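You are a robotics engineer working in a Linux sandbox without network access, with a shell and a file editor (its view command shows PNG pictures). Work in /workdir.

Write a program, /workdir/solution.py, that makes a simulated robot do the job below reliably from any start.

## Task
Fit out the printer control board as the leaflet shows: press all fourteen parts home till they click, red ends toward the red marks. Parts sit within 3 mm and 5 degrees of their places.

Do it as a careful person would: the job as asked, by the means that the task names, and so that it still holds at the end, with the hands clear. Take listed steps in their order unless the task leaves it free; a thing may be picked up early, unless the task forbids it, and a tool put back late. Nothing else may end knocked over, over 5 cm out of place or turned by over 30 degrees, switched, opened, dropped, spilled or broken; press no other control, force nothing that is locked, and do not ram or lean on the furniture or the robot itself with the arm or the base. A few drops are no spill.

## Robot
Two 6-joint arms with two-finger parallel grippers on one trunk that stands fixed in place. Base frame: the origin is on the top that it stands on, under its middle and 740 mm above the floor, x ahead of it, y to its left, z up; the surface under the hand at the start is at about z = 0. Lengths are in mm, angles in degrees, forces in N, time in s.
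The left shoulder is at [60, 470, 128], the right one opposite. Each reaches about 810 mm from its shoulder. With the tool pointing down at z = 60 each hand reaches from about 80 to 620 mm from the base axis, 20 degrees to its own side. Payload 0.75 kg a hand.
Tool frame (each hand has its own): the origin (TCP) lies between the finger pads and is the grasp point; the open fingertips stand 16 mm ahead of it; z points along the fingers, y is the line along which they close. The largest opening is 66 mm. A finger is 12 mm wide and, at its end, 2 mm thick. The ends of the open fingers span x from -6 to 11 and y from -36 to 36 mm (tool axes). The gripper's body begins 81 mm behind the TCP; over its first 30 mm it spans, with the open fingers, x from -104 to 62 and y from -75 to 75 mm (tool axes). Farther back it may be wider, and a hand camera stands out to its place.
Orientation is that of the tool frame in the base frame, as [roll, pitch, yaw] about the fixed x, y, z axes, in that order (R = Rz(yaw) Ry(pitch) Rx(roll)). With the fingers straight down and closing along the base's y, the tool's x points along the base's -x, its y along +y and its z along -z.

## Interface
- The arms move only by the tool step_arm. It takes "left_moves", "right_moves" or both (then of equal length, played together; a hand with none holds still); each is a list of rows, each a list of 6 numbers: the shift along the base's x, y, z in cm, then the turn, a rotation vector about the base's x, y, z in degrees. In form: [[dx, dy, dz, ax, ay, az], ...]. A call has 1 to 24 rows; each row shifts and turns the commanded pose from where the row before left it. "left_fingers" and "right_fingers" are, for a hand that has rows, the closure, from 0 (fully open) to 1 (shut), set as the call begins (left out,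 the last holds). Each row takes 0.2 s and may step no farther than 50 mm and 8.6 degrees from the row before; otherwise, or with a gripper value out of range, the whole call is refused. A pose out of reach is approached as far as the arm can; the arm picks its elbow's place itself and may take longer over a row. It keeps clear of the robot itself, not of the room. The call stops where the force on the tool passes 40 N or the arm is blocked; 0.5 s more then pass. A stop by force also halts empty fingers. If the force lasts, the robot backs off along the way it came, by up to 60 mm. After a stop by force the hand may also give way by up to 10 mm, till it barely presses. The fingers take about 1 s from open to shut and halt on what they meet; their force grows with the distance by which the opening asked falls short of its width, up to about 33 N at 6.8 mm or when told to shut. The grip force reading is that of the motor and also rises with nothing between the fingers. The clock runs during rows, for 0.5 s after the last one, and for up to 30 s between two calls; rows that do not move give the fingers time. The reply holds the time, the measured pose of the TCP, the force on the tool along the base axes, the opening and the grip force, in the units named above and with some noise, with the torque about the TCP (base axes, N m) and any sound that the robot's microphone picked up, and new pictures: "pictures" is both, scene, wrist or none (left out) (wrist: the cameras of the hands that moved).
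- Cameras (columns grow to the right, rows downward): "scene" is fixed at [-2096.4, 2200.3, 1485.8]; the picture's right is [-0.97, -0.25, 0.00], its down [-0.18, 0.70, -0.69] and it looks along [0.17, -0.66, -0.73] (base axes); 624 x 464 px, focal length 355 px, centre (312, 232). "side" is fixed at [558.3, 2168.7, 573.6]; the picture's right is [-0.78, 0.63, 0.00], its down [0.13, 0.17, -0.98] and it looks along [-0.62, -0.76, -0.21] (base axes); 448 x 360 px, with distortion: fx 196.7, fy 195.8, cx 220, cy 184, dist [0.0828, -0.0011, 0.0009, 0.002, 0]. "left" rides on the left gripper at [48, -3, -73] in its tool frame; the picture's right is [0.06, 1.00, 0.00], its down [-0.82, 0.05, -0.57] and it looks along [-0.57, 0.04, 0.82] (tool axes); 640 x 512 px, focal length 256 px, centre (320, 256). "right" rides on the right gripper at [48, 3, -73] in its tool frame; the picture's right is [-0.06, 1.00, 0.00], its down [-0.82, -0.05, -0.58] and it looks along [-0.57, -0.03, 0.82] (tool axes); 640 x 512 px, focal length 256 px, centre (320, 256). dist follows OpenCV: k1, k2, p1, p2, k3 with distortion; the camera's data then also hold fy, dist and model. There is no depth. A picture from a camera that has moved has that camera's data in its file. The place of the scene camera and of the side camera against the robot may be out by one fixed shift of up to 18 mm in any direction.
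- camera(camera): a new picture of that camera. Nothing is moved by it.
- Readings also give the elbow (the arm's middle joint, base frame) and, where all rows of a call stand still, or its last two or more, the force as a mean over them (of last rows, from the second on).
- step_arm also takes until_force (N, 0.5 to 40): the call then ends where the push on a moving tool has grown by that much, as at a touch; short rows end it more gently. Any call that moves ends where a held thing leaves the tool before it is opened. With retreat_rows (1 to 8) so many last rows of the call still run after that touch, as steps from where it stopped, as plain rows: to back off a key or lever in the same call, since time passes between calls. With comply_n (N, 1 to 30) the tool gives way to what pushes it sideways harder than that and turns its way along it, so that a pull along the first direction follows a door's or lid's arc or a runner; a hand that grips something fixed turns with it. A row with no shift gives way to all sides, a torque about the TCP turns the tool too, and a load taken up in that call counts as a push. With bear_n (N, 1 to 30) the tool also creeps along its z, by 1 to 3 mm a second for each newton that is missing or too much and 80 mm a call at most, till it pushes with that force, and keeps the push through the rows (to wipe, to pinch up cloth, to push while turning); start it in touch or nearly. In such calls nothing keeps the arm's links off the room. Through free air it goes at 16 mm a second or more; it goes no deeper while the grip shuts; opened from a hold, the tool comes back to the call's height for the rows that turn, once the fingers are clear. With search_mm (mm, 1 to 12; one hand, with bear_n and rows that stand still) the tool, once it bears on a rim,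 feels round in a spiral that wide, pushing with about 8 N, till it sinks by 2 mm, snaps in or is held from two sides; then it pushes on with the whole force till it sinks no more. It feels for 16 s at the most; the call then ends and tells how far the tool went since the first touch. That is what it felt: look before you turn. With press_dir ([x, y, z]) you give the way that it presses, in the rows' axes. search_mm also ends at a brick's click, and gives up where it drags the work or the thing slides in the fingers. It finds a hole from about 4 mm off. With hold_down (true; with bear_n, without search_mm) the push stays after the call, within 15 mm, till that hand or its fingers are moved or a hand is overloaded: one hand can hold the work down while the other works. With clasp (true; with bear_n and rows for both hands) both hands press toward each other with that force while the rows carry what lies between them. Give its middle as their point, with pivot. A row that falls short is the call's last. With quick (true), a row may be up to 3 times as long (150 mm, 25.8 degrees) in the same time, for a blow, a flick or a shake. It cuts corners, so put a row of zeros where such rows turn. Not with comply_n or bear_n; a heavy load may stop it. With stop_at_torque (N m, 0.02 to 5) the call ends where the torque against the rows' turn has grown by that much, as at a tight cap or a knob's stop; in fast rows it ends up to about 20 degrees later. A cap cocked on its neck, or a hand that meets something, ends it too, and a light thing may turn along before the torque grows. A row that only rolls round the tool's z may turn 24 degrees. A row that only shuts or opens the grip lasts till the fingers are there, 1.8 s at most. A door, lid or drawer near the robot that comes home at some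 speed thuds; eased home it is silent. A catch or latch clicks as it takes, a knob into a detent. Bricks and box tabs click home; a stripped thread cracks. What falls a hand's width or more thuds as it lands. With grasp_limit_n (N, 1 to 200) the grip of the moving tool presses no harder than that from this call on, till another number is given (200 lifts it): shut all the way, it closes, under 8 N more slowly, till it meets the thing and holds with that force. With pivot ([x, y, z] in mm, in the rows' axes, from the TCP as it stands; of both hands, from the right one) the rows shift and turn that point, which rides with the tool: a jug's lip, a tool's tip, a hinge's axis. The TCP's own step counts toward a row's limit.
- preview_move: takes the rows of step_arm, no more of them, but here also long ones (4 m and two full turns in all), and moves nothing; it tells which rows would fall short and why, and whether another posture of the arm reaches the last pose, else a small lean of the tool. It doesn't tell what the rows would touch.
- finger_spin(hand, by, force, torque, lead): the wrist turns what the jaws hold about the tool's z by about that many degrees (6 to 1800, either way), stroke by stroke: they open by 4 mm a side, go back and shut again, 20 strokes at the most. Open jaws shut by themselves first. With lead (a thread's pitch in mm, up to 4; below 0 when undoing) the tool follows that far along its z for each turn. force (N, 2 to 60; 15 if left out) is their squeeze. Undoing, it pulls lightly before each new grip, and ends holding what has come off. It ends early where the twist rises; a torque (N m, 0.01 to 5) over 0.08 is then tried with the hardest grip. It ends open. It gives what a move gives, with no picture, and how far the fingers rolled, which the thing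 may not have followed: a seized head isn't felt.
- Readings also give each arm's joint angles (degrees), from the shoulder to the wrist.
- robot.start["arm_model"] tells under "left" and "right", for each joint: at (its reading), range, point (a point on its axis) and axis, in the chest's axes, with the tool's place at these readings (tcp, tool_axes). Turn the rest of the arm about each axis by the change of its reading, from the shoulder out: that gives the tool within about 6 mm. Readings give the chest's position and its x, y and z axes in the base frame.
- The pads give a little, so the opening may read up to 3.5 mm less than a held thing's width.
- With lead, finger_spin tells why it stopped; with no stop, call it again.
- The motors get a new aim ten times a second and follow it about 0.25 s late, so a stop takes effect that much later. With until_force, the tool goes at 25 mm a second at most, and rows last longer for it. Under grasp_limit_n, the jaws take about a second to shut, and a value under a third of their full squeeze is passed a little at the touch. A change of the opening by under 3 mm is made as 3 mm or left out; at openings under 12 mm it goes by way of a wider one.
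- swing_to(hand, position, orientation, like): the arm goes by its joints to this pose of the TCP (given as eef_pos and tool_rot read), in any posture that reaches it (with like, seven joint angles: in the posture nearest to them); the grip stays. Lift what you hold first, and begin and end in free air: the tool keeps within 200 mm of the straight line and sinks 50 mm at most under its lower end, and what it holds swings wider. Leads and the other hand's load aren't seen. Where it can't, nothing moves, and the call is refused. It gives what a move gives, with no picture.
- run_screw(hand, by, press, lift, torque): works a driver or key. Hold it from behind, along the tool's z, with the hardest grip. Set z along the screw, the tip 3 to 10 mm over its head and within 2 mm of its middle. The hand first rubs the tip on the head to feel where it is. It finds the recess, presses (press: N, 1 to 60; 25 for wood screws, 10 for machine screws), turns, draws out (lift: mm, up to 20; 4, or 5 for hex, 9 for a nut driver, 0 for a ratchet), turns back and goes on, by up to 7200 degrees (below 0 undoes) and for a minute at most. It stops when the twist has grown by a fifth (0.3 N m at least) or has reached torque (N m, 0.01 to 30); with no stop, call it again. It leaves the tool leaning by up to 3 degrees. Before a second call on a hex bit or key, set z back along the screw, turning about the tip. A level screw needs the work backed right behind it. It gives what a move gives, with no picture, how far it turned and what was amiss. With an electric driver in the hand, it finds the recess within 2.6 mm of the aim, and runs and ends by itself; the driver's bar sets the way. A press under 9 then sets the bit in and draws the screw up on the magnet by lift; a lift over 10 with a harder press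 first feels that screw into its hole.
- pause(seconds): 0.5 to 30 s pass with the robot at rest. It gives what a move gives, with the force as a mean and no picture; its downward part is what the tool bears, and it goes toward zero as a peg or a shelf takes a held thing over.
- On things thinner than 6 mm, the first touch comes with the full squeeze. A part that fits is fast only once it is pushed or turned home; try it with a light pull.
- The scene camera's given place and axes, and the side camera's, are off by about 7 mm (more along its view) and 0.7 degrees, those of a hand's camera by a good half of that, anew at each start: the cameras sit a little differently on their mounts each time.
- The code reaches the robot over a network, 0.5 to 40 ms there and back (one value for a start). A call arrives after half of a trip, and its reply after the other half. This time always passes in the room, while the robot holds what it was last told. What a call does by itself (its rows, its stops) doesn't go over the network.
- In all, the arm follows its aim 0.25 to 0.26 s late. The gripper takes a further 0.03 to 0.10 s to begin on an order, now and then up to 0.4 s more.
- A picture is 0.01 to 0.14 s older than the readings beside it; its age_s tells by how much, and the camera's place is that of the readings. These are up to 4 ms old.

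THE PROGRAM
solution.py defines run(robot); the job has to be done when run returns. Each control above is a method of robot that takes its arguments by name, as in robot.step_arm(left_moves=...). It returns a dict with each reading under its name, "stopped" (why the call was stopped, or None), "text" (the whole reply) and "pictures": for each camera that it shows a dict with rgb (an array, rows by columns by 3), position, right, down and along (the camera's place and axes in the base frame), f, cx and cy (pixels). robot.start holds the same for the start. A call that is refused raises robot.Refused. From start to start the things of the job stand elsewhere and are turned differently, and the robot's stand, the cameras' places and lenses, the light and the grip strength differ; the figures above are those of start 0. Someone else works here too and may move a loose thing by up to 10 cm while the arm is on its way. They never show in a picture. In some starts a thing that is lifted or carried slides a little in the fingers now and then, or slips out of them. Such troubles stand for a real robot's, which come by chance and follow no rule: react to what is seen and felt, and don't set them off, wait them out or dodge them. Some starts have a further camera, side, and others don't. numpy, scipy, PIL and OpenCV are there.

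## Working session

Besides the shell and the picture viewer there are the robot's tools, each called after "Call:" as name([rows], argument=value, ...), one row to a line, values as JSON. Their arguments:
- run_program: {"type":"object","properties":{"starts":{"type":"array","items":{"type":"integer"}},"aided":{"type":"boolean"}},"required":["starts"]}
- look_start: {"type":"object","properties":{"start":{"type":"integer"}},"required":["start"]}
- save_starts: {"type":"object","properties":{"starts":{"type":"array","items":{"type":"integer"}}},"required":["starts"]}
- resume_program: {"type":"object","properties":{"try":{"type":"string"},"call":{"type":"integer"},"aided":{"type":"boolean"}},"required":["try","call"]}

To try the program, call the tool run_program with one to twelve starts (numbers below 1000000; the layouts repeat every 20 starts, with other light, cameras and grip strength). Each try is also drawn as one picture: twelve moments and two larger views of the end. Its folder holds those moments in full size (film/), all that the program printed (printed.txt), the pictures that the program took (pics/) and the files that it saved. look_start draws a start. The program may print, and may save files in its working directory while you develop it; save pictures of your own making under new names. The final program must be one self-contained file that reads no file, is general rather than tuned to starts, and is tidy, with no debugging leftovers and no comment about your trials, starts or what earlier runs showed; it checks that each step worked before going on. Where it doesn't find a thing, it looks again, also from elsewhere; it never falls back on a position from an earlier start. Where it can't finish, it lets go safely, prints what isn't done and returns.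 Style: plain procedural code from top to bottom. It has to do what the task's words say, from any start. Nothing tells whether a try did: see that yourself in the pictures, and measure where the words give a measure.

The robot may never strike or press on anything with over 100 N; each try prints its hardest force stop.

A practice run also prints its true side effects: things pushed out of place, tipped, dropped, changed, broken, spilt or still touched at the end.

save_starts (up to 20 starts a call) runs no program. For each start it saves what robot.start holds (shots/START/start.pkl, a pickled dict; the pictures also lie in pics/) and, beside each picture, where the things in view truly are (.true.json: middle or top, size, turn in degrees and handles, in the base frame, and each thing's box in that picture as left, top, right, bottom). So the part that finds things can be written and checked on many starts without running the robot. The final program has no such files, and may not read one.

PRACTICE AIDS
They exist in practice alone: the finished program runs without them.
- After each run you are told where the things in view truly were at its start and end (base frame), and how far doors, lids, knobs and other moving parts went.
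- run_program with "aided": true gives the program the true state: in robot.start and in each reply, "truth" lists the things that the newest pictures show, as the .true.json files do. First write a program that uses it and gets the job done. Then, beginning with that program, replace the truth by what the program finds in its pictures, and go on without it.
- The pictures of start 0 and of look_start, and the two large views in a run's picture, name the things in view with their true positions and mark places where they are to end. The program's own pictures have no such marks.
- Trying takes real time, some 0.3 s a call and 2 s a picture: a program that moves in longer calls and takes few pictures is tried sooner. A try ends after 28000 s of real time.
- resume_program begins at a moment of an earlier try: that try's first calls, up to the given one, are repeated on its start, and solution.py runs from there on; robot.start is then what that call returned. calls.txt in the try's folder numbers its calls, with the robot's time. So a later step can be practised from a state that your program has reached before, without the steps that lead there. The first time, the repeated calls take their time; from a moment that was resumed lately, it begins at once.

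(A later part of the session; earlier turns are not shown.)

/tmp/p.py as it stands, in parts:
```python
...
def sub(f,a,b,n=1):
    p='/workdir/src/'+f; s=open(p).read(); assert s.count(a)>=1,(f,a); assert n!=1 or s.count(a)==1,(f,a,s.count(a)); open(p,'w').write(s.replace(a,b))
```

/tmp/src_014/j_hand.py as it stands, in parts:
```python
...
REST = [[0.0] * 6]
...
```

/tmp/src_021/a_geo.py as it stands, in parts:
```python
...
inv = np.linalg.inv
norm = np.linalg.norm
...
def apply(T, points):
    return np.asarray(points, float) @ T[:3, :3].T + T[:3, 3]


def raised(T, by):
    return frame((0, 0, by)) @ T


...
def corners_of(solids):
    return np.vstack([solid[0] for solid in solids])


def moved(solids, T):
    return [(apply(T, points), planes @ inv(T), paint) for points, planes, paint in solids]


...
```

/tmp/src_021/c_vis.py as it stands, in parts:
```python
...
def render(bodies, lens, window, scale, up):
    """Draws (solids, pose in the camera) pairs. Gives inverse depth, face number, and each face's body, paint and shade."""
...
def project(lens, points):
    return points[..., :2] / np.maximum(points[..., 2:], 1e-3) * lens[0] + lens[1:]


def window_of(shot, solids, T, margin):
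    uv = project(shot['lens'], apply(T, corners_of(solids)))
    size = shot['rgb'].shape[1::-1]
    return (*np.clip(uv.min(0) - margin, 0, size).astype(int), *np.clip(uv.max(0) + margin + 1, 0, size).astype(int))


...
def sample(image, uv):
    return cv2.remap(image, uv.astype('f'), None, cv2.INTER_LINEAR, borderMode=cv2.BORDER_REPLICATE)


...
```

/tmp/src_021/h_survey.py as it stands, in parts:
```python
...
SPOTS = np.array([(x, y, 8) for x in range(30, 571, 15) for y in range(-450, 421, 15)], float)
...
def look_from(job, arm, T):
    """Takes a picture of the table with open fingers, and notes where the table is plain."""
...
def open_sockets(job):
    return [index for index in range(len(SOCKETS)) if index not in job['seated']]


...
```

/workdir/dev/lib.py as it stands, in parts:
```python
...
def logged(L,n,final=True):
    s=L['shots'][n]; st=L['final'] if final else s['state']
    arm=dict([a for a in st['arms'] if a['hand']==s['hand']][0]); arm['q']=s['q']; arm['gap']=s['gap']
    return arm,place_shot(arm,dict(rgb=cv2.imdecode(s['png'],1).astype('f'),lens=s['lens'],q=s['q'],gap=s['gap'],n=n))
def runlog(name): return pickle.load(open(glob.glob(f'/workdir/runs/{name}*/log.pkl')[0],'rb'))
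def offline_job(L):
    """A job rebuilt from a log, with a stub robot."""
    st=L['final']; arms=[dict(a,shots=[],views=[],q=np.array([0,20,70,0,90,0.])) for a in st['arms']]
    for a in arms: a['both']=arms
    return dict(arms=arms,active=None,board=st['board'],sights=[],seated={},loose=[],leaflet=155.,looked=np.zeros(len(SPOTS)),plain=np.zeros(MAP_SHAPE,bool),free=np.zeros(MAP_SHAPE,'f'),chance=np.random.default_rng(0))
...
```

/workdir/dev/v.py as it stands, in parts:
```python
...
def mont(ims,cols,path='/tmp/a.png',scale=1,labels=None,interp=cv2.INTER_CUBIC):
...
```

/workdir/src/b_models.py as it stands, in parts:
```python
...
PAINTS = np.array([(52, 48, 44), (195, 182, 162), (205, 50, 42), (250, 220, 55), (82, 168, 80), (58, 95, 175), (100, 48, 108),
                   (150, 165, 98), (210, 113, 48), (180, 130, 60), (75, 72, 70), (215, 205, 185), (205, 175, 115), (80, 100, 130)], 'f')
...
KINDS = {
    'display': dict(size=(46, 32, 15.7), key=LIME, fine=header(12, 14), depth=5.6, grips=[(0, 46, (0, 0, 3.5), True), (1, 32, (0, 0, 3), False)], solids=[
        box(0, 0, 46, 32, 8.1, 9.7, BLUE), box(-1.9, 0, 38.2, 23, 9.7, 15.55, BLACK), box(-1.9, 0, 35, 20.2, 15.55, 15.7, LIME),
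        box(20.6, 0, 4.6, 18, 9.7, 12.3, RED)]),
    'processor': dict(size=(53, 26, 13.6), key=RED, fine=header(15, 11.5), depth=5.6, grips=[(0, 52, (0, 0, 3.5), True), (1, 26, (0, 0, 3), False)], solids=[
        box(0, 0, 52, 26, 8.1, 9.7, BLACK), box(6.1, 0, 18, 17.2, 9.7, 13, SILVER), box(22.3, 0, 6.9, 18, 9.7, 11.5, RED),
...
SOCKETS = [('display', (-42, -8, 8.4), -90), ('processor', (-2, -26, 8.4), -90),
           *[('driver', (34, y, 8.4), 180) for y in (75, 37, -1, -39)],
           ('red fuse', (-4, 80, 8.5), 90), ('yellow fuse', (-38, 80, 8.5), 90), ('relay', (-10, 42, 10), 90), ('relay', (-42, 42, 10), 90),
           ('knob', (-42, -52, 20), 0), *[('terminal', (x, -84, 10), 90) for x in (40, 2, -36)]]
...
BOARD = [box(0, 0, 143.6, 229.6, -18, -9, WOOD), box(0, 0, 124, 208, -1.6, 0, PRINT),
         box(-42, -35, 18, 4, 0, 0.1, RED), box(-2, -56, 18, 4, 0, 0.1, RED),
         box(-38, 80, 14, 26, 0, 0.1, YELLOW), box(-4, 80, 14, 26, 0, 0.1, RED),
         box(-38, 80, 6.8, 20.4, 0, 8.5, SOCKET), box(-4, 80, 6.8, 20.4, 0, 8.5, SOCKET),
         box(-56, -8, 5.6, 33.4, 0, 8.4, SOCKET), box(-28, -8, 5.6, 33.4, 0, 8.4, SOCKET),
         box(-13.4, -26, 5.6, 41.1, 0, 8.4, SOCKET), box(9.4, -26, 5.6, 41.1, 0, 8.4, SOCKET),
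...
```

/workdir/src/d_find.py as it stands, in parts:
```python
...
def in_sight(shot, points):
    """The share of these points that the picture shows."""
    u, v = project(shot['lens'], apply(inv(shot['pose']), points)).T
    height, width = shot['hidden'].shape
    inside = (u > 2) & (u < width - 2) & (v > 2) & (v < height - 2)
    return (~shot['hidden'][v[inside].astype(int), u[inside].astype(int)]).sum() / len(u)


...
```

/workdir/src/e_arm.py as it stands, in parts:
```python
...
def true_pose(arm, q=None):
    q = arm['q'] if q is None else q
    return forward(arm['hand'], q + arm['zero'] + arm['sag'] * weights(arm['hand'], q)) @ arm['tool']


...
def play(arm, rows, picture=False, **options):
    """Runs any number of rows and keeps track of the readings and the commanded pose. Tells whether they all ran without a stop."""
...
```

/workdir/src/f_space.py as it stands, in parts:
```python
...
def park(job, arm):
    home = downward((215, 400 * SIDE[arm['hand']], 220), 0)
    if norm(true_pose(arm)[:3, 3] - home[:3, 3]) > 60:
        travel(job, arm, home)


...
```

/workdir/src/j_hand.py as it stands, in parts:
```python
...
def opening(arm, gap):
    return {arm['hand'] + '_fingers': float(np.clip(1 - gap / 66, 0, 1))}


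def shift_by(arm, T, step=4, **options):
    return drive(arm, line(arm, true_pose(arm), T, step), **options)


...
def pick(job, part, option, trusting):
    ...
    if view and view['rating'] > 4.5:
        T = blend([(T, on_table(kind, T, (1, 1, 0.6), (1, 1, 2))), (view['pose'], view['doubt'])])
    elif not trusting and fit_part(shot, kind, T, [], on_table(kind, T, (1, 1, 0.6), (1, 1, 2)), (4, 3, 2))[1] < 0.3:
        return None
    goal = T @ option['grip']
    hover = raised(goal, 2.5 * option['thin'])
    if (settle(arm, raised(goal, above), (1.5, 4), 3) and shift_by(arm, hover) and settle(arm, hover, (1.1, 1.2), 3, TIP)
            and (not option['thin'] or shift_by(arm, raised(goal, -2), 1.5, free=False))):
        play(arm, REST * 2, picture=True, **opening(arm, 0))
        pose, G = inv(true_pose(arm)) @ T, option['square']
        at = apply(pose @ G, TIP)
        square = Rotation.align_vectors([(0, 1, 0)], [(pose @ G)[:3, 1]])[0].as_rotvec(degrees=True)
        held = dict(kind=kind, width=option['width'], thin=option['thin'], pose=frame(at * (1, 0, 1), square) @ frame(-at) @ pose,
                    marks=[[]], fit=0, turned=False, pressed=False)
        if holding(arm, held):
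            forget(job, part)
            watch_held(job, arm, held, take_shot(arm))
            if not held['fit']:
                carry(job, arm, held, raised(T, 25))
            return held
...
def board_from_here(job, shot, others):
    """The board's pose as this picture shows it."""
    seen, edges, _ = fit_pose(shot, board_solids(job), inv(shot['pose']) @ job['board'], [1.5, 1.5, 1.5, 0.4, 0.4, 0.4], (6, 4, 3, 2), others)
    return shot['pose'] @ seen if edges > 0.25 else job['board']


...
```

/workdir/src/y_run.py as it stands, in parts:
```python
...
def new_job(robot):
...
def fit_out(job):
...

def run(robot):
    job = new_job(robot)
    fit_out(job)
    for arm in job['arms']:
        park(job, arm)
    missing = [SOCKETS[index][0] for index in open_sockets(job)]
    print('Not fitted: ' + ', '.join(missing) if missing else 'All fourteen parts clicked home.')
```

```bash
cd /workdir && cat src/g_calib.py dev/z_log.py; cat dev/t_seated.py; ls runs | tail -20
```

```text
# Pictures, and measuring the arms against the board.

def take_shot(arm):
    """The picture in the last reply, or else a new one."""
    if arm['hand'] not in (arm['reply'].get('pictures') or {}):
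        play(arm, REST * 2, picture=True)
    picture = arm['reply']['pictures'][arm['hand']]
    rgb, f, cx, cy = picture['rgb'], picture['f'], picture['cx'], picture['cy']
    if picture.get('dist') is not None:
        lenses = [np.array([[f, 0, cx - 0.5], [0, fy, cy - 0.5], [0, 0, 1.0]]) for fy in (picture.get('fy', f), f)]
        rgb = cv2.undistort(rgb, lenses[0], np.array(picture['dist'], float), None, lenses[1])
    return place_shot(arm, dict(rgb=rgb.astype('f'), lens=np.array([f, cx, cy], float), q=arm['q'], gap=arm['gap']))


def place_shot(arm, shot):
    """Sets where the camera was and what the fingers hide."""
    shot['pose'] = true_pose(arm, shot['q']) @ arm['mount']
    shot['up'] = shot['pose'][2, :3]
    shot['hidden'] = grow(cover_of(shot, [(fingers(shot['gap']) + knuckles(shot['gap']), inv(arm['mount']))]), 3)
    return shot


def measure_mount(arm, shots):
    """Finds the camera's place on the hand from the fingers' outline in these pictures."""
    T = inv(arm['mount'])
    dark = [cv2.resize(np.clip(1 - np.ptp(s['rgb'], axis=2) / 14, -1, 1).clip(max=np.clip((100 - s['rgb'].max(2)) / 25, -1, 1)),
                       None, fx=0.5, fy=0.5, interpolation=cv2.INTER_AREA) for s in shots]
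    found = []
    for along in range(-24, 25, 3):
        guess = frame((0, 0, along)) @ T
        match = 0
        for shot, darkness in zip(shots, dark):
            height, width = shot['hidden'].shape
            drawn = (render([(fingers(shot['gap']), guess)], shot['lens'], (0, 0, width, height), 0.5, shot['up'])[1] > 0).astype('f')
            outline = drawn - cv2.GaussianBlur(drawn, (0, 0), 5)
            match = match + cv2.matchTemplate(np.pad(darkness, 14, 'edge'), outline, cv2.TM_CCORR) / norm(outline)
        _, score, _, at = cv2.minMaxLoc(match)
        found.append((score, frame((*(2 * (np.array(at) - 14) / shots[0]['lens'][0] * apply(guess, (0, 0, -5))[2]), 0)) @ guess))
    T = max(found, key=lambda f: f[0])[1]
    for reaches in ((12, 8, 5), (4, 3, 2), (2, 2)):
        total, weighted = np.diag(np.full(6, 0.01)), np.zeros(6)
        for shot in shots:
            bare = dict(shot, hidden=grow(cover_of(shot, [(knuckles(shot['gap']), T)]), 4))
            fitted, score, information = fit_pose(bare, fingers(shot['gap']), T, [3, 3, 3, 2, 2, 2], reaches, own_colours=True)
            total, weighted = total + information * score, weighted + information * score @ twist(inv(T) @ fitted)
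        x = np.linalg.solve(total, weighted)
        T = T @ frame(x[:3], x[3:])
    arm['mount'] = inv(T)


def turn_columns(T, places, axes):
    """How a pose moves, in its own frame, for a degree about each of these axes."""
    return np.c_[np.radians(np.cross(axes, T[:3, 3] - places)) @ T[:3, :3], axes @ T[:3, :3]].T


def calibrate(job):
    """Fits the joints' zeros, their sag, the tools' offsets and the board's place to all sights of the board."""
    spread = np.r_[[300, 300, 1.5, 0.1, 0.1, 30], [3, 1.5, 1.5, 3, 3, 3, 0.01, 0.05, 0.15, 0.2, 0.2, 0.01, 1, 1, 1.5, 0.5, 0.5, 0.5] * 2]
    for _ in range(4):
        board = job['board']
        H = np.diag(spread ** -2)
        b = H @ np.concatenate([[0, 0, BOARD_HEIGHT - board[2, 3], *-twist(board)[3:5], 0]]
                               + [np.r_[-arm['zero'], SAG - arm['sag'], -twist(arm['tool'])] for arm in job['arms']])
        for index, q, seen, weight in job['sights']:
            arm = job['arms'][index]
            load, tool = weights(arm['hand'], q), true_pose(arm, q)
            places, axes, _ = linkage(arm['hand'], q + arm['zero'] + arm['sag'] * load)
            miss = twist(inv(board) @ tool @ arm['mount'] @ seen)
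            joints = turn_columns(board, places, axes)
            J = np.zeros((6, len(spread)))
            J[:, :6] = np.eye(6)
            J[:, 6 + 18 * index:24 + 18 * index] = -np.c_[joints, joints * load, np.vstack([board[:3, :3].T @ tool[:3, :3], np.zeros((3, 3))]),
                                                         turn_columns(board, tool[:3, 3], tool[:3, :3].T)]
            weight = weight / (1 + miss @ weight @ miss / 30) ** (0.5 * (len(job['sights']) > 4))
            H, b = H + J.T @ weight @ J, b + J.T @ weight @ miss
        x = np.linalg.solve(H, b)
        job['board'] = board @ frame(x[:3], x[3:6])
        for arm, y in zip(job['arms'], x[6:].reshape(2, 18)):
            arm.update(zero=arm['zero'] + y[:6], sag=arm['sag'] + y[6:12], tool=arm['tool'] @ frame(y[12:15], y[15:]))


def board_solids(job):
    return BOARD + [solid for kind, T in job['seated'].values() for solid in moved(KINDS[kind]['solids'], T)]


def sight_board(job, arm, shot, guesses, reaches, spread):
    """Fits the board in a picture and keeps the sight for calibration. Gives its pose in the camera, or None."""
    best = None, 0, None
    for guess in guesses:
        best = max(best, fit_pose(shot, board_solids(job), guess, spread, reaches), key=lambda fit: fit[1])
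        if best[1] > 0.6:
            break
    if best[1] < 0.42:
        return None
    noise = inv(best[2] + np.diag(np.array(spread) ** -2.0) / 100) + np.diag([0.5, 0.5, 0.5, 0.15, 0.15, 0.1]) ** 2
    job['sights'].append((int(arm is job['arms'][1]), shot['q'], best[0], inv(noise)))
    return best[0]


def search_board(job, arm, shot, places):
    seen = sight_board(job, arm, shot, search_pose(shot, BOARD, GROUND, places), (8, 5, 3, 2), [30, 30, 30, 8, 8, 8])
    if seen is not None:
        if len(job['sights']) == 1:
            found = twist(shot['pose'] @ seen)
            job['board'] = frame((*found[:2], BOARD_HEIGHT), (0, 0, found[5]))
        calibrate(job)
    return seen is not None


def around(T):
    return [T @ frame((x, y, 0)) for x, y in ((0, 0), (30, 0), (-30, 0), (0, 30), (0, -30))]


def viewing(arm, target, distance, yaw, tilt, roll=0, slant=20):
    """The tool pose from which the camera has a place at this distance, so many degrees off the fingers' direction."""
    T = downward((0, 0, 0), yaw, tilt, roll)
    ray = np.array([-np.sin(np.radians(slant)), 0, np.cos(np.radians(slant))])
    return frame(target - apply(T, arm['mount'][:3, 3] + distance * ray)) @ T


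def usable_view(job, arm, boxes, T, height):
    return (strain(job, arm, backward(arm['hand'], T) - arm['zero']) < 0.8 and apply(T, finger_points(66))[:, 2].min() > floor_of(job) + height
            and min(room(job, boxes, T, 66)) > 20)


def find_board(job, arm):
    """Looks over the table till the board is seen."""
    side = SIDE[arm['hand']]
    for x, y, yaw in ((340, 110, 0), (280, 160, 0), (300, 260, 0), (220, 60, 0)):
        travel(job, arm, drawn_in(arm, downward((x, y * side, 190), yaw)), picture=True)
        shot = take_shot(arm)
        places = [frame((a, b, BOARD_HEIGHT)) for a in (250, 310, 370) for b in range(-240, 241, 60)]
        if job['sights']:
            places = around(job['board'])
        if search_board(job, arm, shot, places):
            return True
    return False


def measure_arm(job, arm):
    """Finds the camera's mount and the board, then views the board from postures that differ widely."""
    shots = arm['shots']
    for closure, x in ((0.6, 290), (0.0, 330)):
        travel(job, arm, drawn_in(arm, downward((x, 130 * SIDE[arm['hand']], 200), 0, -8)), picture=True, **{arm['hand'] + '_fingers': closure})
        shots.append(take_shot(arm))
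    measure_mount(arm, shots)
    if not find_board(job, arm):
        return False
    boxes, views, used = obstacles(job), [], [arm['q']]
    for distance in (190, 230, 280, 340, 400):
        views += [T for yaw in range(0, 360, 30) for tilt in (-30, -10, 10) for roll in (-20, 0, 20)
                  for T in [viewing(arm, job['board'][:3, 3], distance, yaw, tilt, roll)] if usable_view(job, arm, boxes, T, 90)]
        if len(views) > 25:
            break
    for _ in range(min(6, len(views))):
        T = views.pop(int(np.argmax([min(norm((backward(arm['hand'], T) - q) * (2, 2, 1, 1, 1, 0.4)) for q in used) for T in views])))
        travel(job, arm, T, picture=True)
        used.append(arm['q'])
        shot = take_shot(arm)
        shots.append(shot)
        search_board(job, arm, shot, around(job['board']))
    before = arm['mount']
    measure_mount(arm, shots)
    arm['tool'] = arm['tool'] @ before @ inv(arm['mount'])
    calibrate(job)
    return True


import pickle, time, sys
np.set_printoptions(suppress=True, precision=1, linewidth=250)
LOG = dict(shots=[], moves=[], notes=[], plays=[]); COUNT = dict(pics=0, calls=0); SUM = []; OUT = open('trace.txt', 'w')
def say(*a): print(f"[{COUNT['calls']}/{len(LOG['shots']) - 1}]", *a, file=OUT, flush=True)
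def wrap(name):
    def deco(fn):
        inner = globals()[name]; globals()[name] = lambda *a, **k: fn(inner, *a, **k)
    return deco
def state_of(job):
    return dict(board=job['board'], leaflet=job['leaflet'], seated=dict(job['seated']), loose=[dict(p) for p in job['loose']], arms=[{k: a[k] for k in ('hand', 'zero', 'sag', 'tool', 'mount')} for a in job['arms']])
def pp(p): return p and f"{p['kind']}{'' if p['pose'][2, 2] > .5 else ' L'} {middle(p['kind'], p['pose'])} t{p['trust']:.1f}"
JOB = []
@wrap('new_job')
def _(inner, robot):
    JOB.append(inner(robot)); step = robot.step_arm
    class R:
        Refused = robot.Refused; start = robot.start
        def step_arm(self, **k):
            COUNT['calls'] += 1; r = step(**k)
            heard = [l for l in r['text'].split('\n') if 'heard' in l]
            LOG['plays'].append(dict(call=COUNT['calls'], args=k, reply={a: b for a, b in r.items() if a not in ('pictures', 'truth')}))
            if r['stopped'] and 'it sank' not in r['stopped'] and 'as much as was asked' not in r['stopped'] or heard and heard != ['heard: snap']: say('   ', heard, (r['stopped'] or '')[:170])
            if r['stopped'] and 'bear_n' not in k and 'until_force' not in k: SUM.append('!' + r['stopped'].split('): ')[-1][:14])
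            return r
    for a in JOB[0]['arms']: a['robot'] = R()
    return JOB[0]
@wrap('take_shot')
def _(inner, arm):
    s = inner(arm); s['n'] = len(LOG['shots'])
    LOG['shots'].append(dict(n=s['n'], call=COUNT['calls'], hand=arm['hand'], q=s['q'], gap=s['gap'], lens=s['lens'], pose=s['pose'], t=arm['reply']['time'], truth=arm['reply'].get('truth'), state=state_of(JOB[0]), png=cv2.imencode('.png', arm['reply']['pictures'][arm['hand']]['rgb'])[1]))
    return s
@wrap('drive')
def _(inner, arm, path, *a, **k):
    q0, t0 = arm['q'], arm['reply']['time']; r = inner(arm, path, *a, **k)
    LOG['moves'].append(dict(hand=arm['hand'], q0=q0, path=np.array(path), q=arm['q'], aim=arm['aim'], t0=t0, t=arm['reply']['time'], F=arm['force'], ok=r, call=COUNT['calls']))
    return r
@wrap('examine')
def _(inner, job, arm, part, *a):
    r = inner(job, arm, part, *a); say('examine', arm['hand'], pp(part), '->', pp(r)); LOG['shots'][-1]['found'] = r and dict(r)
    if not r: SUM.append('gone')
    return r
@wrap('pick')
def _(inner, job, part, o, *a):
    say('pick', o['arm']['hand'], 'w', o['width'], 'gap', o['gap'], 'tilt', round(np.degrees(np.arccos(-(part['pose'] @ o['grip'])[2, 2]))), 'cost', round(o['cost'], 1), middle(part['kind'], o['place']) if 'place' in o else 'home', 'tip', apply(o['grip'], TIP))
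    r = inner(job, part, o, *a)
    if not r: SUM.append('nopick'); say(' NOPICK', [p['reply'][o['arm']['hand'] + '_finger_gap'] for p in LOG['plays'][-4:]])
    elif 'place' in o: SUM.append('stage')
    return r
@wrap('slides_since')
def _(inner, *a):
    r = inner(*a); SLIDE[:] = [r]; return r
SLIDE = []
@wrap('watch_held')
def _(inner, job, arm, held, shot):
    before = dict(held, marks=None); SLIDE[:] = []; inner(job, arm, held, shot); LOG['shots'][-1]['held'] = dict(held, marks=None, before=before['pose'], was=before, first=held is not (HELD or [0])[0])
    d = twist(frame(-TIP) @ held['pose'] @ inv(before['pose']) @ frame(TIP))[[0, 2, 4]]; slid = norm(d[:2]) > 1.8 and SLIDE
    say('  held', f"fit {held['fit']:.2f}", SLIDE and f"match {SLIDE[0][0]['match']:.2f} " + (f"turn {SLIDE[0][1]['turn']} {SLIDE[0][1]['match']:.2f}" if SLIDE[0][1]['turn'] else ''), d, 'SLID' if slid else '', 'TURNED' if held['turned'] else '', 'tip', apply(inv(held['pose']), TIP), 'gap', arm['gap'])
    if slid: SUM.append(f'slid{norm(d[:2]):.0f}')
    if SLIDE and (held['turned'] or not held['fit']): SUM.append('turned' if held['turned'] else 'unfit')
    HELD[:] = [held]
HELD = []; PLACE = []
@wrap('board_from_here')
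def _(inner, job, *a):
    r = inner(job, *a); LOG['shots'][-1]['board'] = r; PLACE[:] = [r]; return r
@wrap('press_home')
def _(inner, job, arm, held, home, *a):
    PRESS[:] = [home]; r = inner(job, arm, held, home, *a); PRESS[:] = []
    if not r: SUM.append('back'); say('  BACK')
    return r
PRESS = []
@wrap('bear_down')
def _(inner, arm, **k):
    off = lambda: twist(inv(PLACE[0] @ PRESS[0]) @ true_pose(arm) @ HELD[0]['pose']) if PRESS else apply(true_pose(arm), TIP)
    before, clicks = off(), arm['clicks']; r = inner(arm, **k)
    say('  press', arm['clicks'] > clicks, k.get('search_mm', 0), before, off(), arm['gap'], arm['force'])
    if arm['clicks'] == clicks: SUM.append('noclick')
    return r
@wrap('press_again')
def _(inner, *a): SUM.append('again'); return inner(*a)
@wrap('set_down')
def _(inner, job, *a):
    n = len(job['loose']); inner(job, *a)
    if len(job['loose']) == n: SUM.append('LOSS'); say('  LOSS')
@wrap('make_room')
def _(inner, *a): SUM.append('ROOM'); say('ROOM'); return inner(*a)
@wrap('fill_socket')
def _(inner, job, index, *a):
    say('====', index, SOCKETS[index][0]); SUM.append(f'|{index}'); r = inner(job, index, *a)
    if index not in job['seated']: SUM.append('FAIL')
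    return r
@wrap('run')
def _(inner, robot):
    t0 = time.process_time()
    try: inner(robot)
    finally:
        LOG['final'] = state_of(JOB[0]); LOG['job'] = {k: v for k, v in JOB[0].items() if k not in ('arms', 'active')}; pickle.dump(LOG, open('log.pkl', 'wb'))
        print(' '.join(x for i, x in enumerate(SUM) if x[0] != '|' or i + 1 < len(SUM) and SUM[i + 1][0] != '|')); print('cpu', round(time.process_time() - t0), 'pics', len(LOG['shots']), 'seated', len(JOB[0]['seated']))
from lib import *
# true poses of the seated parts against their homes, per run
for name in sys.argv[1:]:
    L=runlog(name); B=L['final']['board']; rows=[]
    for i,(kind,home) in sorted(L['final']['seated'].items()):
        p=middle(kind,B@home); last=None
        for n,s in enumerate(L['shots']):
            if i not in s['state']['seated']: continue
            t=true_near(L,n,kind,p)
            if t and norm(np.array(t['centre'])-p)<13: last=t
        if last: rows.append((i,kind,np.array(last['centre'])-middle(kind,home),last))
    c=np.median([r[2] for r in rows],0); c[2]=20; out=[]
    for i,kind,d,t in rows:
        yaw=0 if kind=='knob' else (t['yaw']+90+180)%360-180 if kind in('display','processor','driver') else (t['yaw']+90+90)%180-90
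        if norm(d-c)>1.8 or abs(yaw)>2 or t['tilt']>2: out.append(f"{i} {kind} {(d-c).round(0)} yaw {yaw} tilt {t['tilt']}")
    print(name,len(L['final']['seated']),'seen',len(rows),*out,sep='  ')
021_start76
021_start77
022_start66
022_start68
022_start70
022_start75
023_start70
024_start70
025_start78
025_start79
025_start80
025_start81
025_start82
025_start83
025_start84
025_start85
025_start86
025_start87
025_start88
025_start89
```

```bash
cd /workdir && grep -n -B1 -A1 "NOPICK" runs/025_start89/trace.txt | head -60; cat dev/plays.py; grep -c NOPICK runs/02[0-5]*/trace.txt | grep -v ":0"
```

```text
40-[159/64] pick right w 19 gap 34 tilt 1 cost 7.1 [225.  -15.    4.9] tip [ 0.1 -2.8 13.6]
41:[167/65]  NOPICK [33.4, 20.7, 32.5, 33.8]
42-[169/67] examine right red fuse L [ 217.5 -185.3    5.7] t12.6 -> red fuse L [ 217.2 -184.     5.6] t12.1
43-[169/67] pick right w 19 gap 34 tilt 1 cost 7.1 [225.  -15.    4.9] tip [ 0.  -2.8 13.5]
44:[177/68]  NOPICK [33.6, 21.3, 32.3, 34.4]
45-[179/70] examine right red fuse L [ 217.2 -184.     5.6] t12.1 -> red fuse L [ 217.2 -184.1    5.4] t12.3
46-[179/70] pick right w 19 gap 34 tilt 1 cost 7.4 [225.  -15.    4.9] tip [ 0.  -2.8 13.6]
47:[185/71]  NOPICK [33.6, 23.9, 33.1, 34.0]
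48-[187/73] examine right red fuse L [ 217.2 -184.1    5.4] t12.3 -> red fuse L [ 217.1 -184.     5.7] t12.4
49-[187/73] pick right w 19 gap 34 tilt 0 cost 7.6 [225.  -15.    4.9] tip [ 0.  -2.8 13.6]
50:[193/74]  NOPICK [33.6, 24.1, 33.1, 34.2]
51-[195/76] examine right red fuse L [ 217.1 -184.     5.7] t12.4 -> red fuse L [ 217.4 -183.9    5.3] t12.5
from lib import *
L=runlog(sys.argv[1]); a,b=int(sys.argv[2]),int(sys.argv[3])
for p in L['plays']:
    if a<=p['call']<=b:
        k=p['args']; h='left' if 'left_moves' in k else 'right'; r=p['reply']; rows=np.array(k[h+'_moves'])
        print(p['call'],h,len(rows),rows.sum(0)*[10,10,10,1,1,1],{x:y for x,y in k.items() if 'moves' not in x and x!='pictures'},'t',r['time'],np.array(r[h+'_eef_pos']),np.array(r[h+'_tool_rot']),'F',np.array(r[h+'_ft_force']),'gap',r[h+'_finger_gap'],(r['stopped'] or '')[:260] if len(sys.argv)>4 else '')
runs/020_start67/trace.txt:1
runs/021_start65/trace.txt:1
runs/021_start68/trace.txt:1
runs/021_start72/trace.txt:1
runs/022_start66/trace.txt:6
runs/025_start89/trace.txt:4
```

```bash
cd /workdir && ./py dev/plays.py 025_start89 160 167; ./py dev/plays.py 025_start89 196 203; for r in 020_start67 021_start65 021_start68 021_start72 022_start66; do echo $r; grep -B1 NOPICK runs/$r/trace.txt | cut -c1-140; done
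```

```text
160 right 24 [  22.94   -1.37   28.31   22.78   11.84 -161.05] {'right_fingers': 0.48484848484848486} t 686.5 [ 219.2 -188.    99.1] [-176.     1.2 -140.4] F [-3.9 -8.1 -2.9] gap 33.6 
161 right 9 [ -2.88  -2.65 -71.61   0.26   1.12  -6.48] {'right_fingers': 0.48484848484848486} t 688.9 [ 217.7 -189.7   29.6] [-177.     0.9 -147.7] F [0.6 0.3 3.5] gap 33.6 
162 right 2 [-0.06  2.04 -0.05  0.56  0.03  0.64] {} t 690.0 [ 216.7 -188.2   28.6] [-177.5    0.8 -147. ] F [-0.6 -1.5  2.8] gap 33.6 
163 right 4 [ -0.68  -1.21 -12.19  -0.92  -0.03  -0.04] {} t 691.4 [ 217.5 -187.8   19.7] [-177.     0.7 -147. ] F [1.1 1.8 4. ] gap 33.6 
164 right 5 [-0.69  0.27 -4.74  0.11  0.21  0.19] {} t 692.9 [ 217.1 -187.    16.5] [-177.1    0.8 -147. ] F [ 0.4  1.  13.2] gap 33.4 
165 right 2 [0. 0. 0. 0. 0. 0.] {'right_fingers': 1.0} t 698.6 [ 216.1 -185.5   16.4] [-177.4    0.8 -147. ] F [-0.6 -1.   9.9] gap 20.7 
166 right 2 [0. 0. 0. 0. 0. 0.] {'right_fingers': 0.48484848484848486} t 699.8 [ 219.1 -190.7   16.6] [-176.8    0.5 -146.9] F [ 2.  -6.1 17.5] gap 32.5 
167 right 8 [ 6.29  1.63 42.63  1.16 -1.32 -0.55] {} t 701.9 [ 220.6 -191.4   45.2] [-176.4    0.6 -147.4] F [-0.1 -0.3 -7.2] gap 33.8 
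196 right 24 [-10.41  11.61  30.58  12.77   0.2  160.84] {'right_fingers': 0.48484848484848486} t 816.7 [ 221.8 -195.1   98. ] [172.7   0.7 -42.9] F [-3.7 -6.6 -1.1] gap 34.0 
197 right 18 [ -9.61   2.1  -70.05   2.65   5.98  73.85] {'right_fingers': 0.48484848484848486} t 820.8 [ 213.2 -188.6   30.4] [175.9   6.8  31.5] F [2.  1.5 4.4] gap 34.0 
198 right 4 [  0.47  -1.4  -12.17  -0.21   0.84   0.22] {} t 822.2 [ 213.7 -188.9   19.3] [176.    7.6  32.2] F [0.9 2.7 4.6] gap 34.0 
199 right 2 [-1.76 -2.59  0.48 -0.75  0.51  0.03] {} t 823.2 [ 211.8 -191.4   18.3] [175.9   8.2  32.3] F [0.6 2.7 1.3] gap 34.0 
200 right 2 [ 3.87  4.9   8.95  2.13 -1.48 -0.22] {} t 824.1 [ 212.9 -191.6   18.3] [176.    8.1  32.1] F [ 2.7  6.9 -2.9] gap 34.0 
201 right 2 [-0.37  1.76  0.72  0.37 -0.31  0.18] {} t 825.0 [ 213.8 -190.4   19.1] [176.3   7.6  32.2] F [ 3.3  5.6 -4.5] gap 34.0 
202 right 5 [ -2.68  -4.06 -14.91  -1.7    1.1    0.18] {} t 826.6 [ 213.  -191.5   17.3] [176.4   7.6  32.2] F [ 2.3  0.8 14.8] gap 33.6 
203 right 2 [0. 0. 0. 0. 0. 0.] {'right_fingers': 1.0} t 832.3 [ 212.2 -190.6   17.3] [176.6   7.4  32.1] F [-0.5 -1.  12.1] gap 17.9 
020_start67
[361/107] pick left w 19 gap 34 tilt 50 cost 5.3 home tip [-0.1  1.2 13.5]
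[364/108]  NOPICK [24.8, 24.8, 34.0, 34.0]
021_start65
[100/43] pick right w 10.1 gap 25.1 tilt 1 cost 0.5 home tip [-1. -0. 14.]
[103/44]  NOPICK [65.5, 25.5, 25.5, 25.5]
021_start68
[239/79] pick right w 19 gap 34 tilt 0 cost 7.5 [225.  -30.    2.8] tip [ 0.  -2.8 13.5]
[241/80]  NOPICK [65.5, 65.5, 33.6, 33.6]
021_start72
[242/84] pick left w 19 gap 34 tilt 50 cost 3.6 home tip [-0.   1.1 13.5]
[249/85]  NOPICK [34.1, 0.0, 34.1, 34.1]
022_start66
[472/202] pick left w 19 gap 34 tilt 50 cost 5.4 home tip [-0.   1.1 13.5]
[486/203]  NOPICK [33.7, 0.0, 34.0, 34.0]
--
[488/205] pick left w 19 gap 34 tilt 47 cost 6.3 home tip [-0.   0.9 13.5]
[502/206]  NOPICK [34.0, 0.0, 34.0, 34.0]
--
[505/208] pick left w 19 gap 34 tilt 47 cost 6.7 home tip [-0.   0.9 13.5]
[519/209]  NOPICK [34.0, 0.0, 34.0, 34.0]
--
[523/211] pick left w 19 gap 34 tilt 47 cost 6.9 home tip [-0.   0.9 13.5]
[536/212]  NOPICK [34.0, 0.0, 34.0, 34.0]
--
[539/214] pick left w 19 gap 34 tilt 50 cost 5.2 home tip [ 0.   1.1 13.5]
[553/215]  NOPICK [34.0, 0.0, 34.0, 34.0]
--
[556/217] pick left w 19 gap 34 tilt 47 cost 5.9 home tip [ 0.   0.9 13.5]
[569/218]  NOPICK [34.0, 0.0, 34.0, 34.0]
```

```bash
cd /workdir && cp -r src /tmp/src_025 && cat /tmp/p.py && python3 - <<'E'
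import sys; sys.path.insert(0,'/tmp')
from p import sub
sub('j_hand.py', """        play(arm, REST * 2, picture=True, **opening(arm, 0))
        pose, G""", """        play(arm, REST * 2, picture=True, **opening(arm, 0))
        if option['thin'] and arm['gap'] > option['width'] + 0.5:
            shift_by(arm, raised(true_pose(arm), 1), picture=True, rest=3, free=False)
        pose, G""")
E
grep -n "option\['width'\] + 0.5" src/j_hand.py; ./mk dev/z_log.py
```

```text
import re
def sub(f,a,b,n=1):
    p='/workdir/src/'+f; s=open(p).read(); assert s.count(a)>=1,(f,a); assert n!=1 or s.count(a)==1,(f,a,s.count(a)); open(p,'w').write(s.replace(a,b))
103:        if option['thin'] and arm['gap'] > option['width'] + 0.5:
1744 solution.py
```

Call:
run_program(starts=[89], aided=true)

```text
start 89: the program ran to its end; ended at 1182 s after 352 calls; force stops 0; side effects: none; picture: runs/026_start89/film.png
truly, at the start (base frame, mm): stepper driver middle [317.0, 234.0, 14.0], turned 94.0 degrees; stepper driver middle [449.0, -90.0, 14.0], turned 114.0 degrees; red fuse middle [212.0, -186.0, 5.0], turned -60.0 degrees; yellow fuse middle [382.0, 208.0, 5.0], turned 100.0 degrees; plug-in relay middle [259.0, 108.0, 17.0], turned 122.0 degrees; terminal block middle [477.0, 96.0, 14.0], turned 138.0 degrees; terminal block middle [350.0, -223.0, 7.0], turned 177.0 degrees; terminal block middle [382.0, -168.0, 9.0], turned -12.0 degrees; processor module middle [224.0, 228.0, 9.0], turned -68.0 degrees; display module middle [278.0, -253.0, 8.0], turned 99.0 degrees; leaflet middle [621.0, 57.0, 133.0], turned -90.0 degrees; scrap tray middle [350.0, 383.0, 13.0], turned -90.0 degrees
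truly, at the end (base frame, mm): stepper driver middle [379.0, 9.0, 34.0], turned -90.0 degrees; terminal block middle [347.0, -36.0, 33.0], turned 90.0 degrees; terminal block middle [385.0, -36.0, 33.0], turned -90.0 degrees; terminal block middle [309.0, -36.0, 33.0], turned 90.0 degrees; processor module middle [343.0, 22.0, 29.0], turned -90.0 degrees; display module middle [303.0, 40.0, 29.0], turned -90.0 degrees; menu knob middle [303.0, -4.0, 37.0], turned -69.0 degrees; scrap tray middle [350.0, 383.0, 13.0], turned -90.0 degrees; cooling fan middle [380.0, 688.0, 7.0], turned -90.0 degrees
All fourteen parts clicked home.
|0 slid2 |6 stage |7 stage |9 unfit
cpu 178 pics 111 seated 14
```

```bash
cd /workdir && sed -n 34,52p runs/026_start89/trace.txt | cut -c1-170; ./py dev/t_seated.py 026_start89
```

```text
[147/57]   held fit 0.83 [] [ 0.1 -0.1 -0. ]   tip [-2.   0.2 13.4] gap 8.9
[149/58]   held fit 0.83 match 0.58 turn -2 0.59 [0. 0. 0.]   tip [-2.   0.2 13.4] gap 8.9
[158/58]   press True 3 [-0.1 -0.3  5.   0.2 -0.   0. ] [-0.4  0.2 -0.7  1.6  0.7 -0.4] 8.7 [ 0.2  0.3 -1.8]
[160/58] ==== 6 red fuse
[165/60] examine right red fuse L [ 217.5 -184.8    4. ] t12.0 -> red fuse L [ 217.8 -184.7    6. ] t12.6
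[165/60] pick right w 19 gap 34 tilt 0 cost 7.0 [240.  -15.    4.8] tip [ 0.  -2.8 13.6]
[169/62]   held fit 0.79 [] [0.  0.1 0. ]   tip [ 0.  -2.9 13.5] gap 17.9
[171/63]   held fit 0.79 match 0.72  [ 0.  0. -0.]   tip [ 0.  -2.9 13.5] gap 17.9
[180/65] examine left red fuse L [240.  -15.    4.8] t20.0 -> red fuse L [240.6 -14.9   5.1] t13.3
[180/65] pick left w 19 gap 34 tilt 50 cost 3.7 home tip [ 0.   1.1 13.5]
[186/67]   held fit 0.77 [] [-0.7 -0.2 -0. ]   tip [-0.   1.5 13.5] gap 17.9
[188/68]   held fit 0.93 match 0.74 turn 6 0.78 [ 0.1  0.3 -0. ]   tip [-0.   1.7 13.7] gap 17.9
[195/68]   press True 2 [ 0.1 -0.2  5.8 -0.5 -0.1  0.1] [ 0.5 -2.2 -0.6 -1.8  1.   2.3] 17.9 [-1.  -0.2  0.1]
[197/68] ==== 7 yellow fuse
[199/70] examine left yellow fuse L [389.8 208.6   3.9] t13.4 -> yellow fuse L [390.3 207.9   4.6] t11.0
[199/70] pick left w 19 gap 34 tilt 0 cost 6.9 [240.   45.    4.8] tip [ 0.  -2.8 13.5]
[203/72]   held fit 0.63 [] [-0.5 -0.4 -0. ]   tip [ 0.2 -2.8 13.2] gap 17.9
[206/73]   held fit 0.63 match 0.78  [ 0.1 -0.3 -0. ]   tip [ 0.1 -3.1 13.4] gap 17.9
[212/75] examine left yellow fuse L [240.   45.    4.8] t20.0 -> yellow fuse L [239.7  45.8   4.9] t11.5
026_start89  14  seen  13
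```

```bash
cd /workdir && cat dev/lib.py | head -60; ls runs | awk -F_ '{print $1}' | uniq -c | tail -12; df -h /workdir | tail -1
```

```text
import sys,glob,json,pickle,time
for f in sorted(glob.glob('/workdir/src/[a-y]_*.py')): exec(compile(open(f).read(),f,'exec'))
from v import mont,plot,load,pic,ortho
np.set_printoptions(suppress=True,precision=2,linewidth=250)
def camT(p):
    T=np.eye(4); T[:3,:3]=Rotation.from_matrix(np.array([p['right'],p['down'],p['along']]).T).as_matrix(); T[:3,3]=p['position']; return T
def overlay(shot,bodies,window=None,s=2,col=(0,255,255),gamma=.75):
    H,W=shot['rgb'].shape[:2]; u0,v0,u1,v1=window=window or (0,0,W,H)
    near,face,ow,pa,sh=render(bodies,shot['lens'],window,s,shot['up'])
    im=255*(cv2.resize(shot['rgb'][v0:v1,u0:u1],face.shape[::-1],interpolation=cv2.INTER_CUBIC).clip(0,255)/255)**gamma
    e=np.zeros(face.shape,bool); c=(PAINTS[pa]*sh*(1+ow[:,None]*.2))[face]
    e[:,1:]|=abs(c[:,1:]-c[:,:-1]).sum(2)>20; e[1:]|=abs(c[1:]-c[:-1]).sum(2)>20
    im[e]=.4*im[e]+.6*np.array(col); return im.astype('u1')
def fit_to(im,n): return cv2.resize(im,None,fx=n/max(im.shape),fy=n/max(im.shape),interpolation=cv2.INTER_AREA)
def logged(L,n,final=True):
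    s=L['shots'][n]; st=L['final'] if final else s['state']
    arm=dict([a for a in st['arms'] if a['hand']==s['hand']][0]); arm['q']=s['q']; arm['gap']=s['gap']
    return arm,place_shot(arm,dict(rgb=cv2.imdecode(s['png'],1).astype('f'),lens=s['lens'],q=s['q'],gap=s['gap'],n=n))
def runlog(name): return pickle.load(open(glob.glob(f'/workdir/runs/{name}*/log.pkl')[0],'rb'))
def offline_job(L):
    """A job rebuilt from a log, with a stub robot."""
    st=L['final']; arms=[dict(a,shots=[],views=[],q=np.array([0,20,70,0,90,0.])) for a in st['arms']]
    for a in arms: a['both']=arms
    return dict(arms=arms,active=None,board=st['board'],sights=[],seated={},loose=[],leaflet=155.,looked=np.zeros(len(SPOTS)),plain=np.zeros(MAP_SHAPE,bool),free=np.zeros(MAP_SHAPE,'f'),chance=np.random.default_rng(0))
def show_held(L,n,size=260):
    arm,s=logged(L,n,False); h=L['shots'][n]['held']; b=(KINDS[h['kind']]['solids'],inv(arm['mount'])@h['pose'])
    return fit_to(overlay(s,[b],window_of(s,*b,22),4),size)
def show_part(L,n,part,size=260,margin=25):
    arm,s=logged(L,n,False); b=(KINDS[part['kind']]['solids'],inv(s['pose'])@part['pose'])
    return fit_to(overlay(s,[b],window_of(s,*b,margin),4),size)
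NAMES={'display':'display module','processor':'processor module','driver':'stepper driver','relay':'plug-in relay','yellow fuse':'yellow fuse','red fuse':'red fuse','knob':'menu knob','terminal':'terminal block'}
def true_near(L,n,kind,p):
    t=L['shots'][n].get('truth') or []
    t=t['things'] if isinstance(t,dict) else t
    c=[x for x in t if x['name']==NAMES[kind]]
    return min(c,key=lambda x:norm(np.array(x['centre'])-p)) if c else None
def tell(L,n):
    s=L['shots'][n]; arm,sh=logged(L,n,False); h=s['held']; T=true_pose(arm)@h['pose']; p=middle(h['kind'],T); t=true_near(L,n,h['kind'],p)
    return f"{n} {h['kind']} mine {p.round(1)} tilt {np.degrees(np.arccos(T[2,2])):.0f}"+(f" true-mine {(np.array(t['centre'])-p).round(1)} tilt {t['tilt']} yaw {t['yaw']}" if t else '')
def show(L,ns,cols=6,size=290,margin=30):
    ims=[]
    for n in ns:
        arm,s=logged(L,n,False); r=L['shots'][n]
        if 'held' in r: b=(KINDS[r['held']['kind']]['solids'],inv(arm['mount'])@r['held']['pose']); print(tell(L,n))
        elif 'socket' in r: k,home,h=r['socket']; b=(KINDS[k]['solids'],inv(s['pose'])@raised(r['board']@home,h or 0)); print(n,'socket',k,h,true_near(L,n,k,middle(k,r['board']@home)))
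        elif r.get('found'): b=(KINDS[r['found']['kind']]['solids'],inv(s['pose'])@r['found']['pose'])
        else: ims.append(fit_to((255*(s['rgb']/255)**.75).astype('u1'),size)); continue
        ims.append(fit_to(overlay(s,[b],window_of(s,*b,margin),4),size))
    mont(ims,cols,labels=ns)
      4 015
      8 016
     12 017
     12 018
      1 019
     10 020
     12 021
      4 022
      1 023
      1 024
     12 025
      1 026
/dev/vda        252G   12G   70G  14% /
```

```bash
cd /workdir && cat > dev/t_marks.py <<'E'
from lib import *
import os
ims=[];labels=[];done=set()
for d in sorted(glob.glob('/workdir/runs/02[015]_start*'),reverse=True):
    st=int(d.split('start')[1])
    if st%20 in done: continue
    done.add(st%20)
    L=runlog(os.path.basename(d)); B=L['final']['board']; best=None
    xs,ys=np.meshgrid(np.arange(70,-70,-1.),np.arange(112,-112,-1.),indexing='ij')
    P=apply(B,np.stack([xs,ys,0*xs],-1)); stack=[]
    for n in range(2,18):
        if L['shots'][n]['state']['seated']: continue
        arm,s=logged(L,n); uv=project(s['lens'],apply(inv(s['pose']),P))-.5
        ok=(uv[...,0]>0)&(uv[...,0]<638)&(uv[...,1]>0)&(uv[...,1]<510)&(sample(s['hidden'].astype('f'),uv)==0)
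        d=s['pose'][:3,3]-B[:3,3]; sc=ok.mean()*3+d[2]/norm(d)-norm(d)/600
        if best is None or sc>best[0]: best=sc,sample(s['rgb'],uv)
    ims.append(cv2.resize(best[1].clip(0,255).astype('u1'),None,fx=1.3,fy=1.3)); labels.append(st)
mont(ims,5,labels=labels); print(len(ims))
E
./py dev/t_marks.py
```

```text
20
```

View /tmp/a.png

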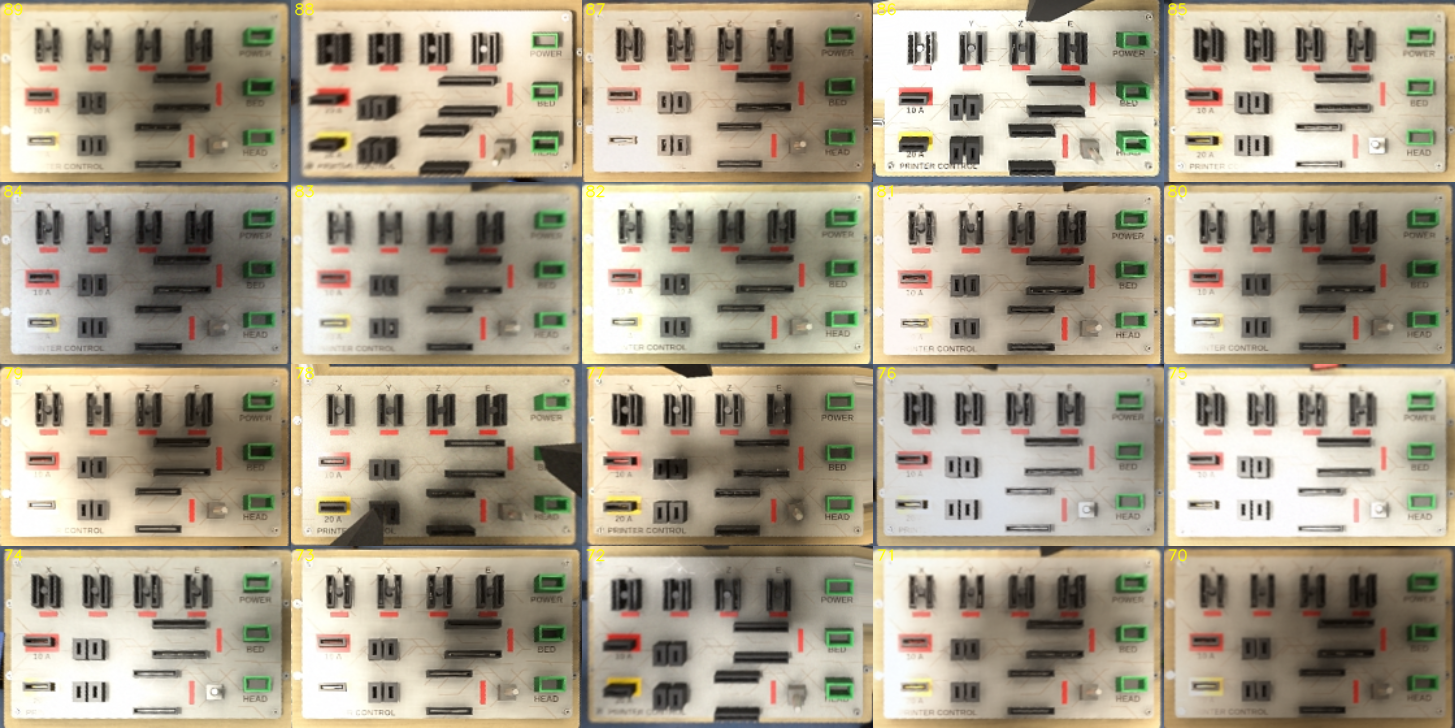

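```bash
cd /workdir && python3 - <<'E'
import sys; sys.path.insert(0,'/tmp')
from p import sub
sub('y_run.py', '''def run(robot):
    job = new_job(robot)
    fit_out(job)
    for arm in job['arms']:
        park(job, arm)
    missing = [SOCKETS[index][0] for index in open_sockets(job)]
    print('Not fitted: ' + ', '.join(missing) if missing else 'All fourteen parts clicked home.')
''', '''def shows_in_socket(shot, board, kind, home):
    """Whether the picture is more like the board with this part in it than like the bare board."""
    C, solids = inv(shot['pose']) @ board, moved(KINDS[kind]['solids'], home)
    window = u0, v0, u1, v1 = window_of(shot, solids, C, 3)
    if in_sight(shot, apply(board, corners_of(solids))) < 0.6:
        return False
    likeness = []
    for body in (BOARD + solids, BOARD):
        _, face, _, paints, shades = render([(body, C)], shot['lens'], window, 1, shot['up'])
        drawn = cv2.GaussianBlur((PAINTS[paints] * shades)[face], (0, 0), 1)
        likeness.append(np.corrcoef(np.log(drawn + 25).ravel(), np.log(shot['rgb'][v0:v1, u0:u1] + 25).ravel())[0, 1])
    return likeness[0] > likeness[1]


def check_board(job):
    """Looks at the board from high above, from up to three places. Gives the parts that clicked but do not show in their sockets."""
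    on_board = (abs(apply(inv(job['board']), SPOTS)[:, :2]) < (62, 106)).all(1)
    views = sorted(((on_board[seen].sum() + (T @ arm['mount'])[2, 3] / 20, arm, T) for arm in job['arms'] for T, seen in arm['views']), key=lambda view: -view[0])
    unseen = list(job['seated'].values())
    for _, arm, T in views[:3]:
        if unseen:
            shot = look_from(job, arm, T)
            board = board_from_here(job, shot, [])
            unseen = [(kind, home) for kind, home in unseen if not shows_in_socket(shot, board, kind, home)]
    return [kind for kind, _ in unseen]


def run(robot):
    job = new_job(robot)
    fit_out(job)
    missing = [SOCKETS[index][0] for index in open_sockets(job)] + check_board(job)
    print('Not fitted: ' + ', '.join(missing) if missing else 'All fourteen parts clicked home and show in their sockets.')
''')
E
cat > dev/t_shows.py <<'E'
from lib import *
import collections
res=collections.defaultdict(lambda:[0,0,0,0])
for name in sys.argv[1:]:
    L=runlog(name); F=L['final']; job=offline_job(L)
    for n,s in enumerate(L['shots']):
        if 'held' in s or n<2 or s['gap']<60: continue
        arm,shot=logged(L,n); job['seated']=s['state']['seated']
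        if not 200<shot['pose'][2,3]<290 or norm(shot['pose'][:2,3]-F['board'][:2,3])>170: continue
        board=board_from_here(job,shot,[])
        for i,(kind,home) in F['seated'].items():
            if in_sight(shot,apply(board@home,corners_of(KINDS[kind]['solids'])))<.99: continue
            r=shows_in_socket(shot,board,kind,home); there=i in job['seated']
            res[kind][2*there+int(r)]+=1
for k,v in res.items(): print(k,'empty: no/yes',v[:2],'seated: no/yes',v[2:])
E
./py dev/t_shows.py $(cd runs; ls -d 025_start* 021_start*)
```

```text
display empty: no/yes [113, 0] seated: no/yes [0, 8]
processor empty: no/yes [118, 0] seated: no/yes [0, 4]
driver empty: no/yes [485, 0] seated: no/yes [0, 25]
relay empty: no/yes [222, 4] seated: no/yes [0, 3]
yellow fuse empty: no/yes [111, 0] seated: no/yes [0, 1]
red fuse empty: no/yes [112, 10] seated: no/yes [0, 2]
terminal empty: no/yes [299, 25] seated: no/yes [0, 3]
knob empty: no/yes [86, 18] seated: no/yes [0, 2]
```

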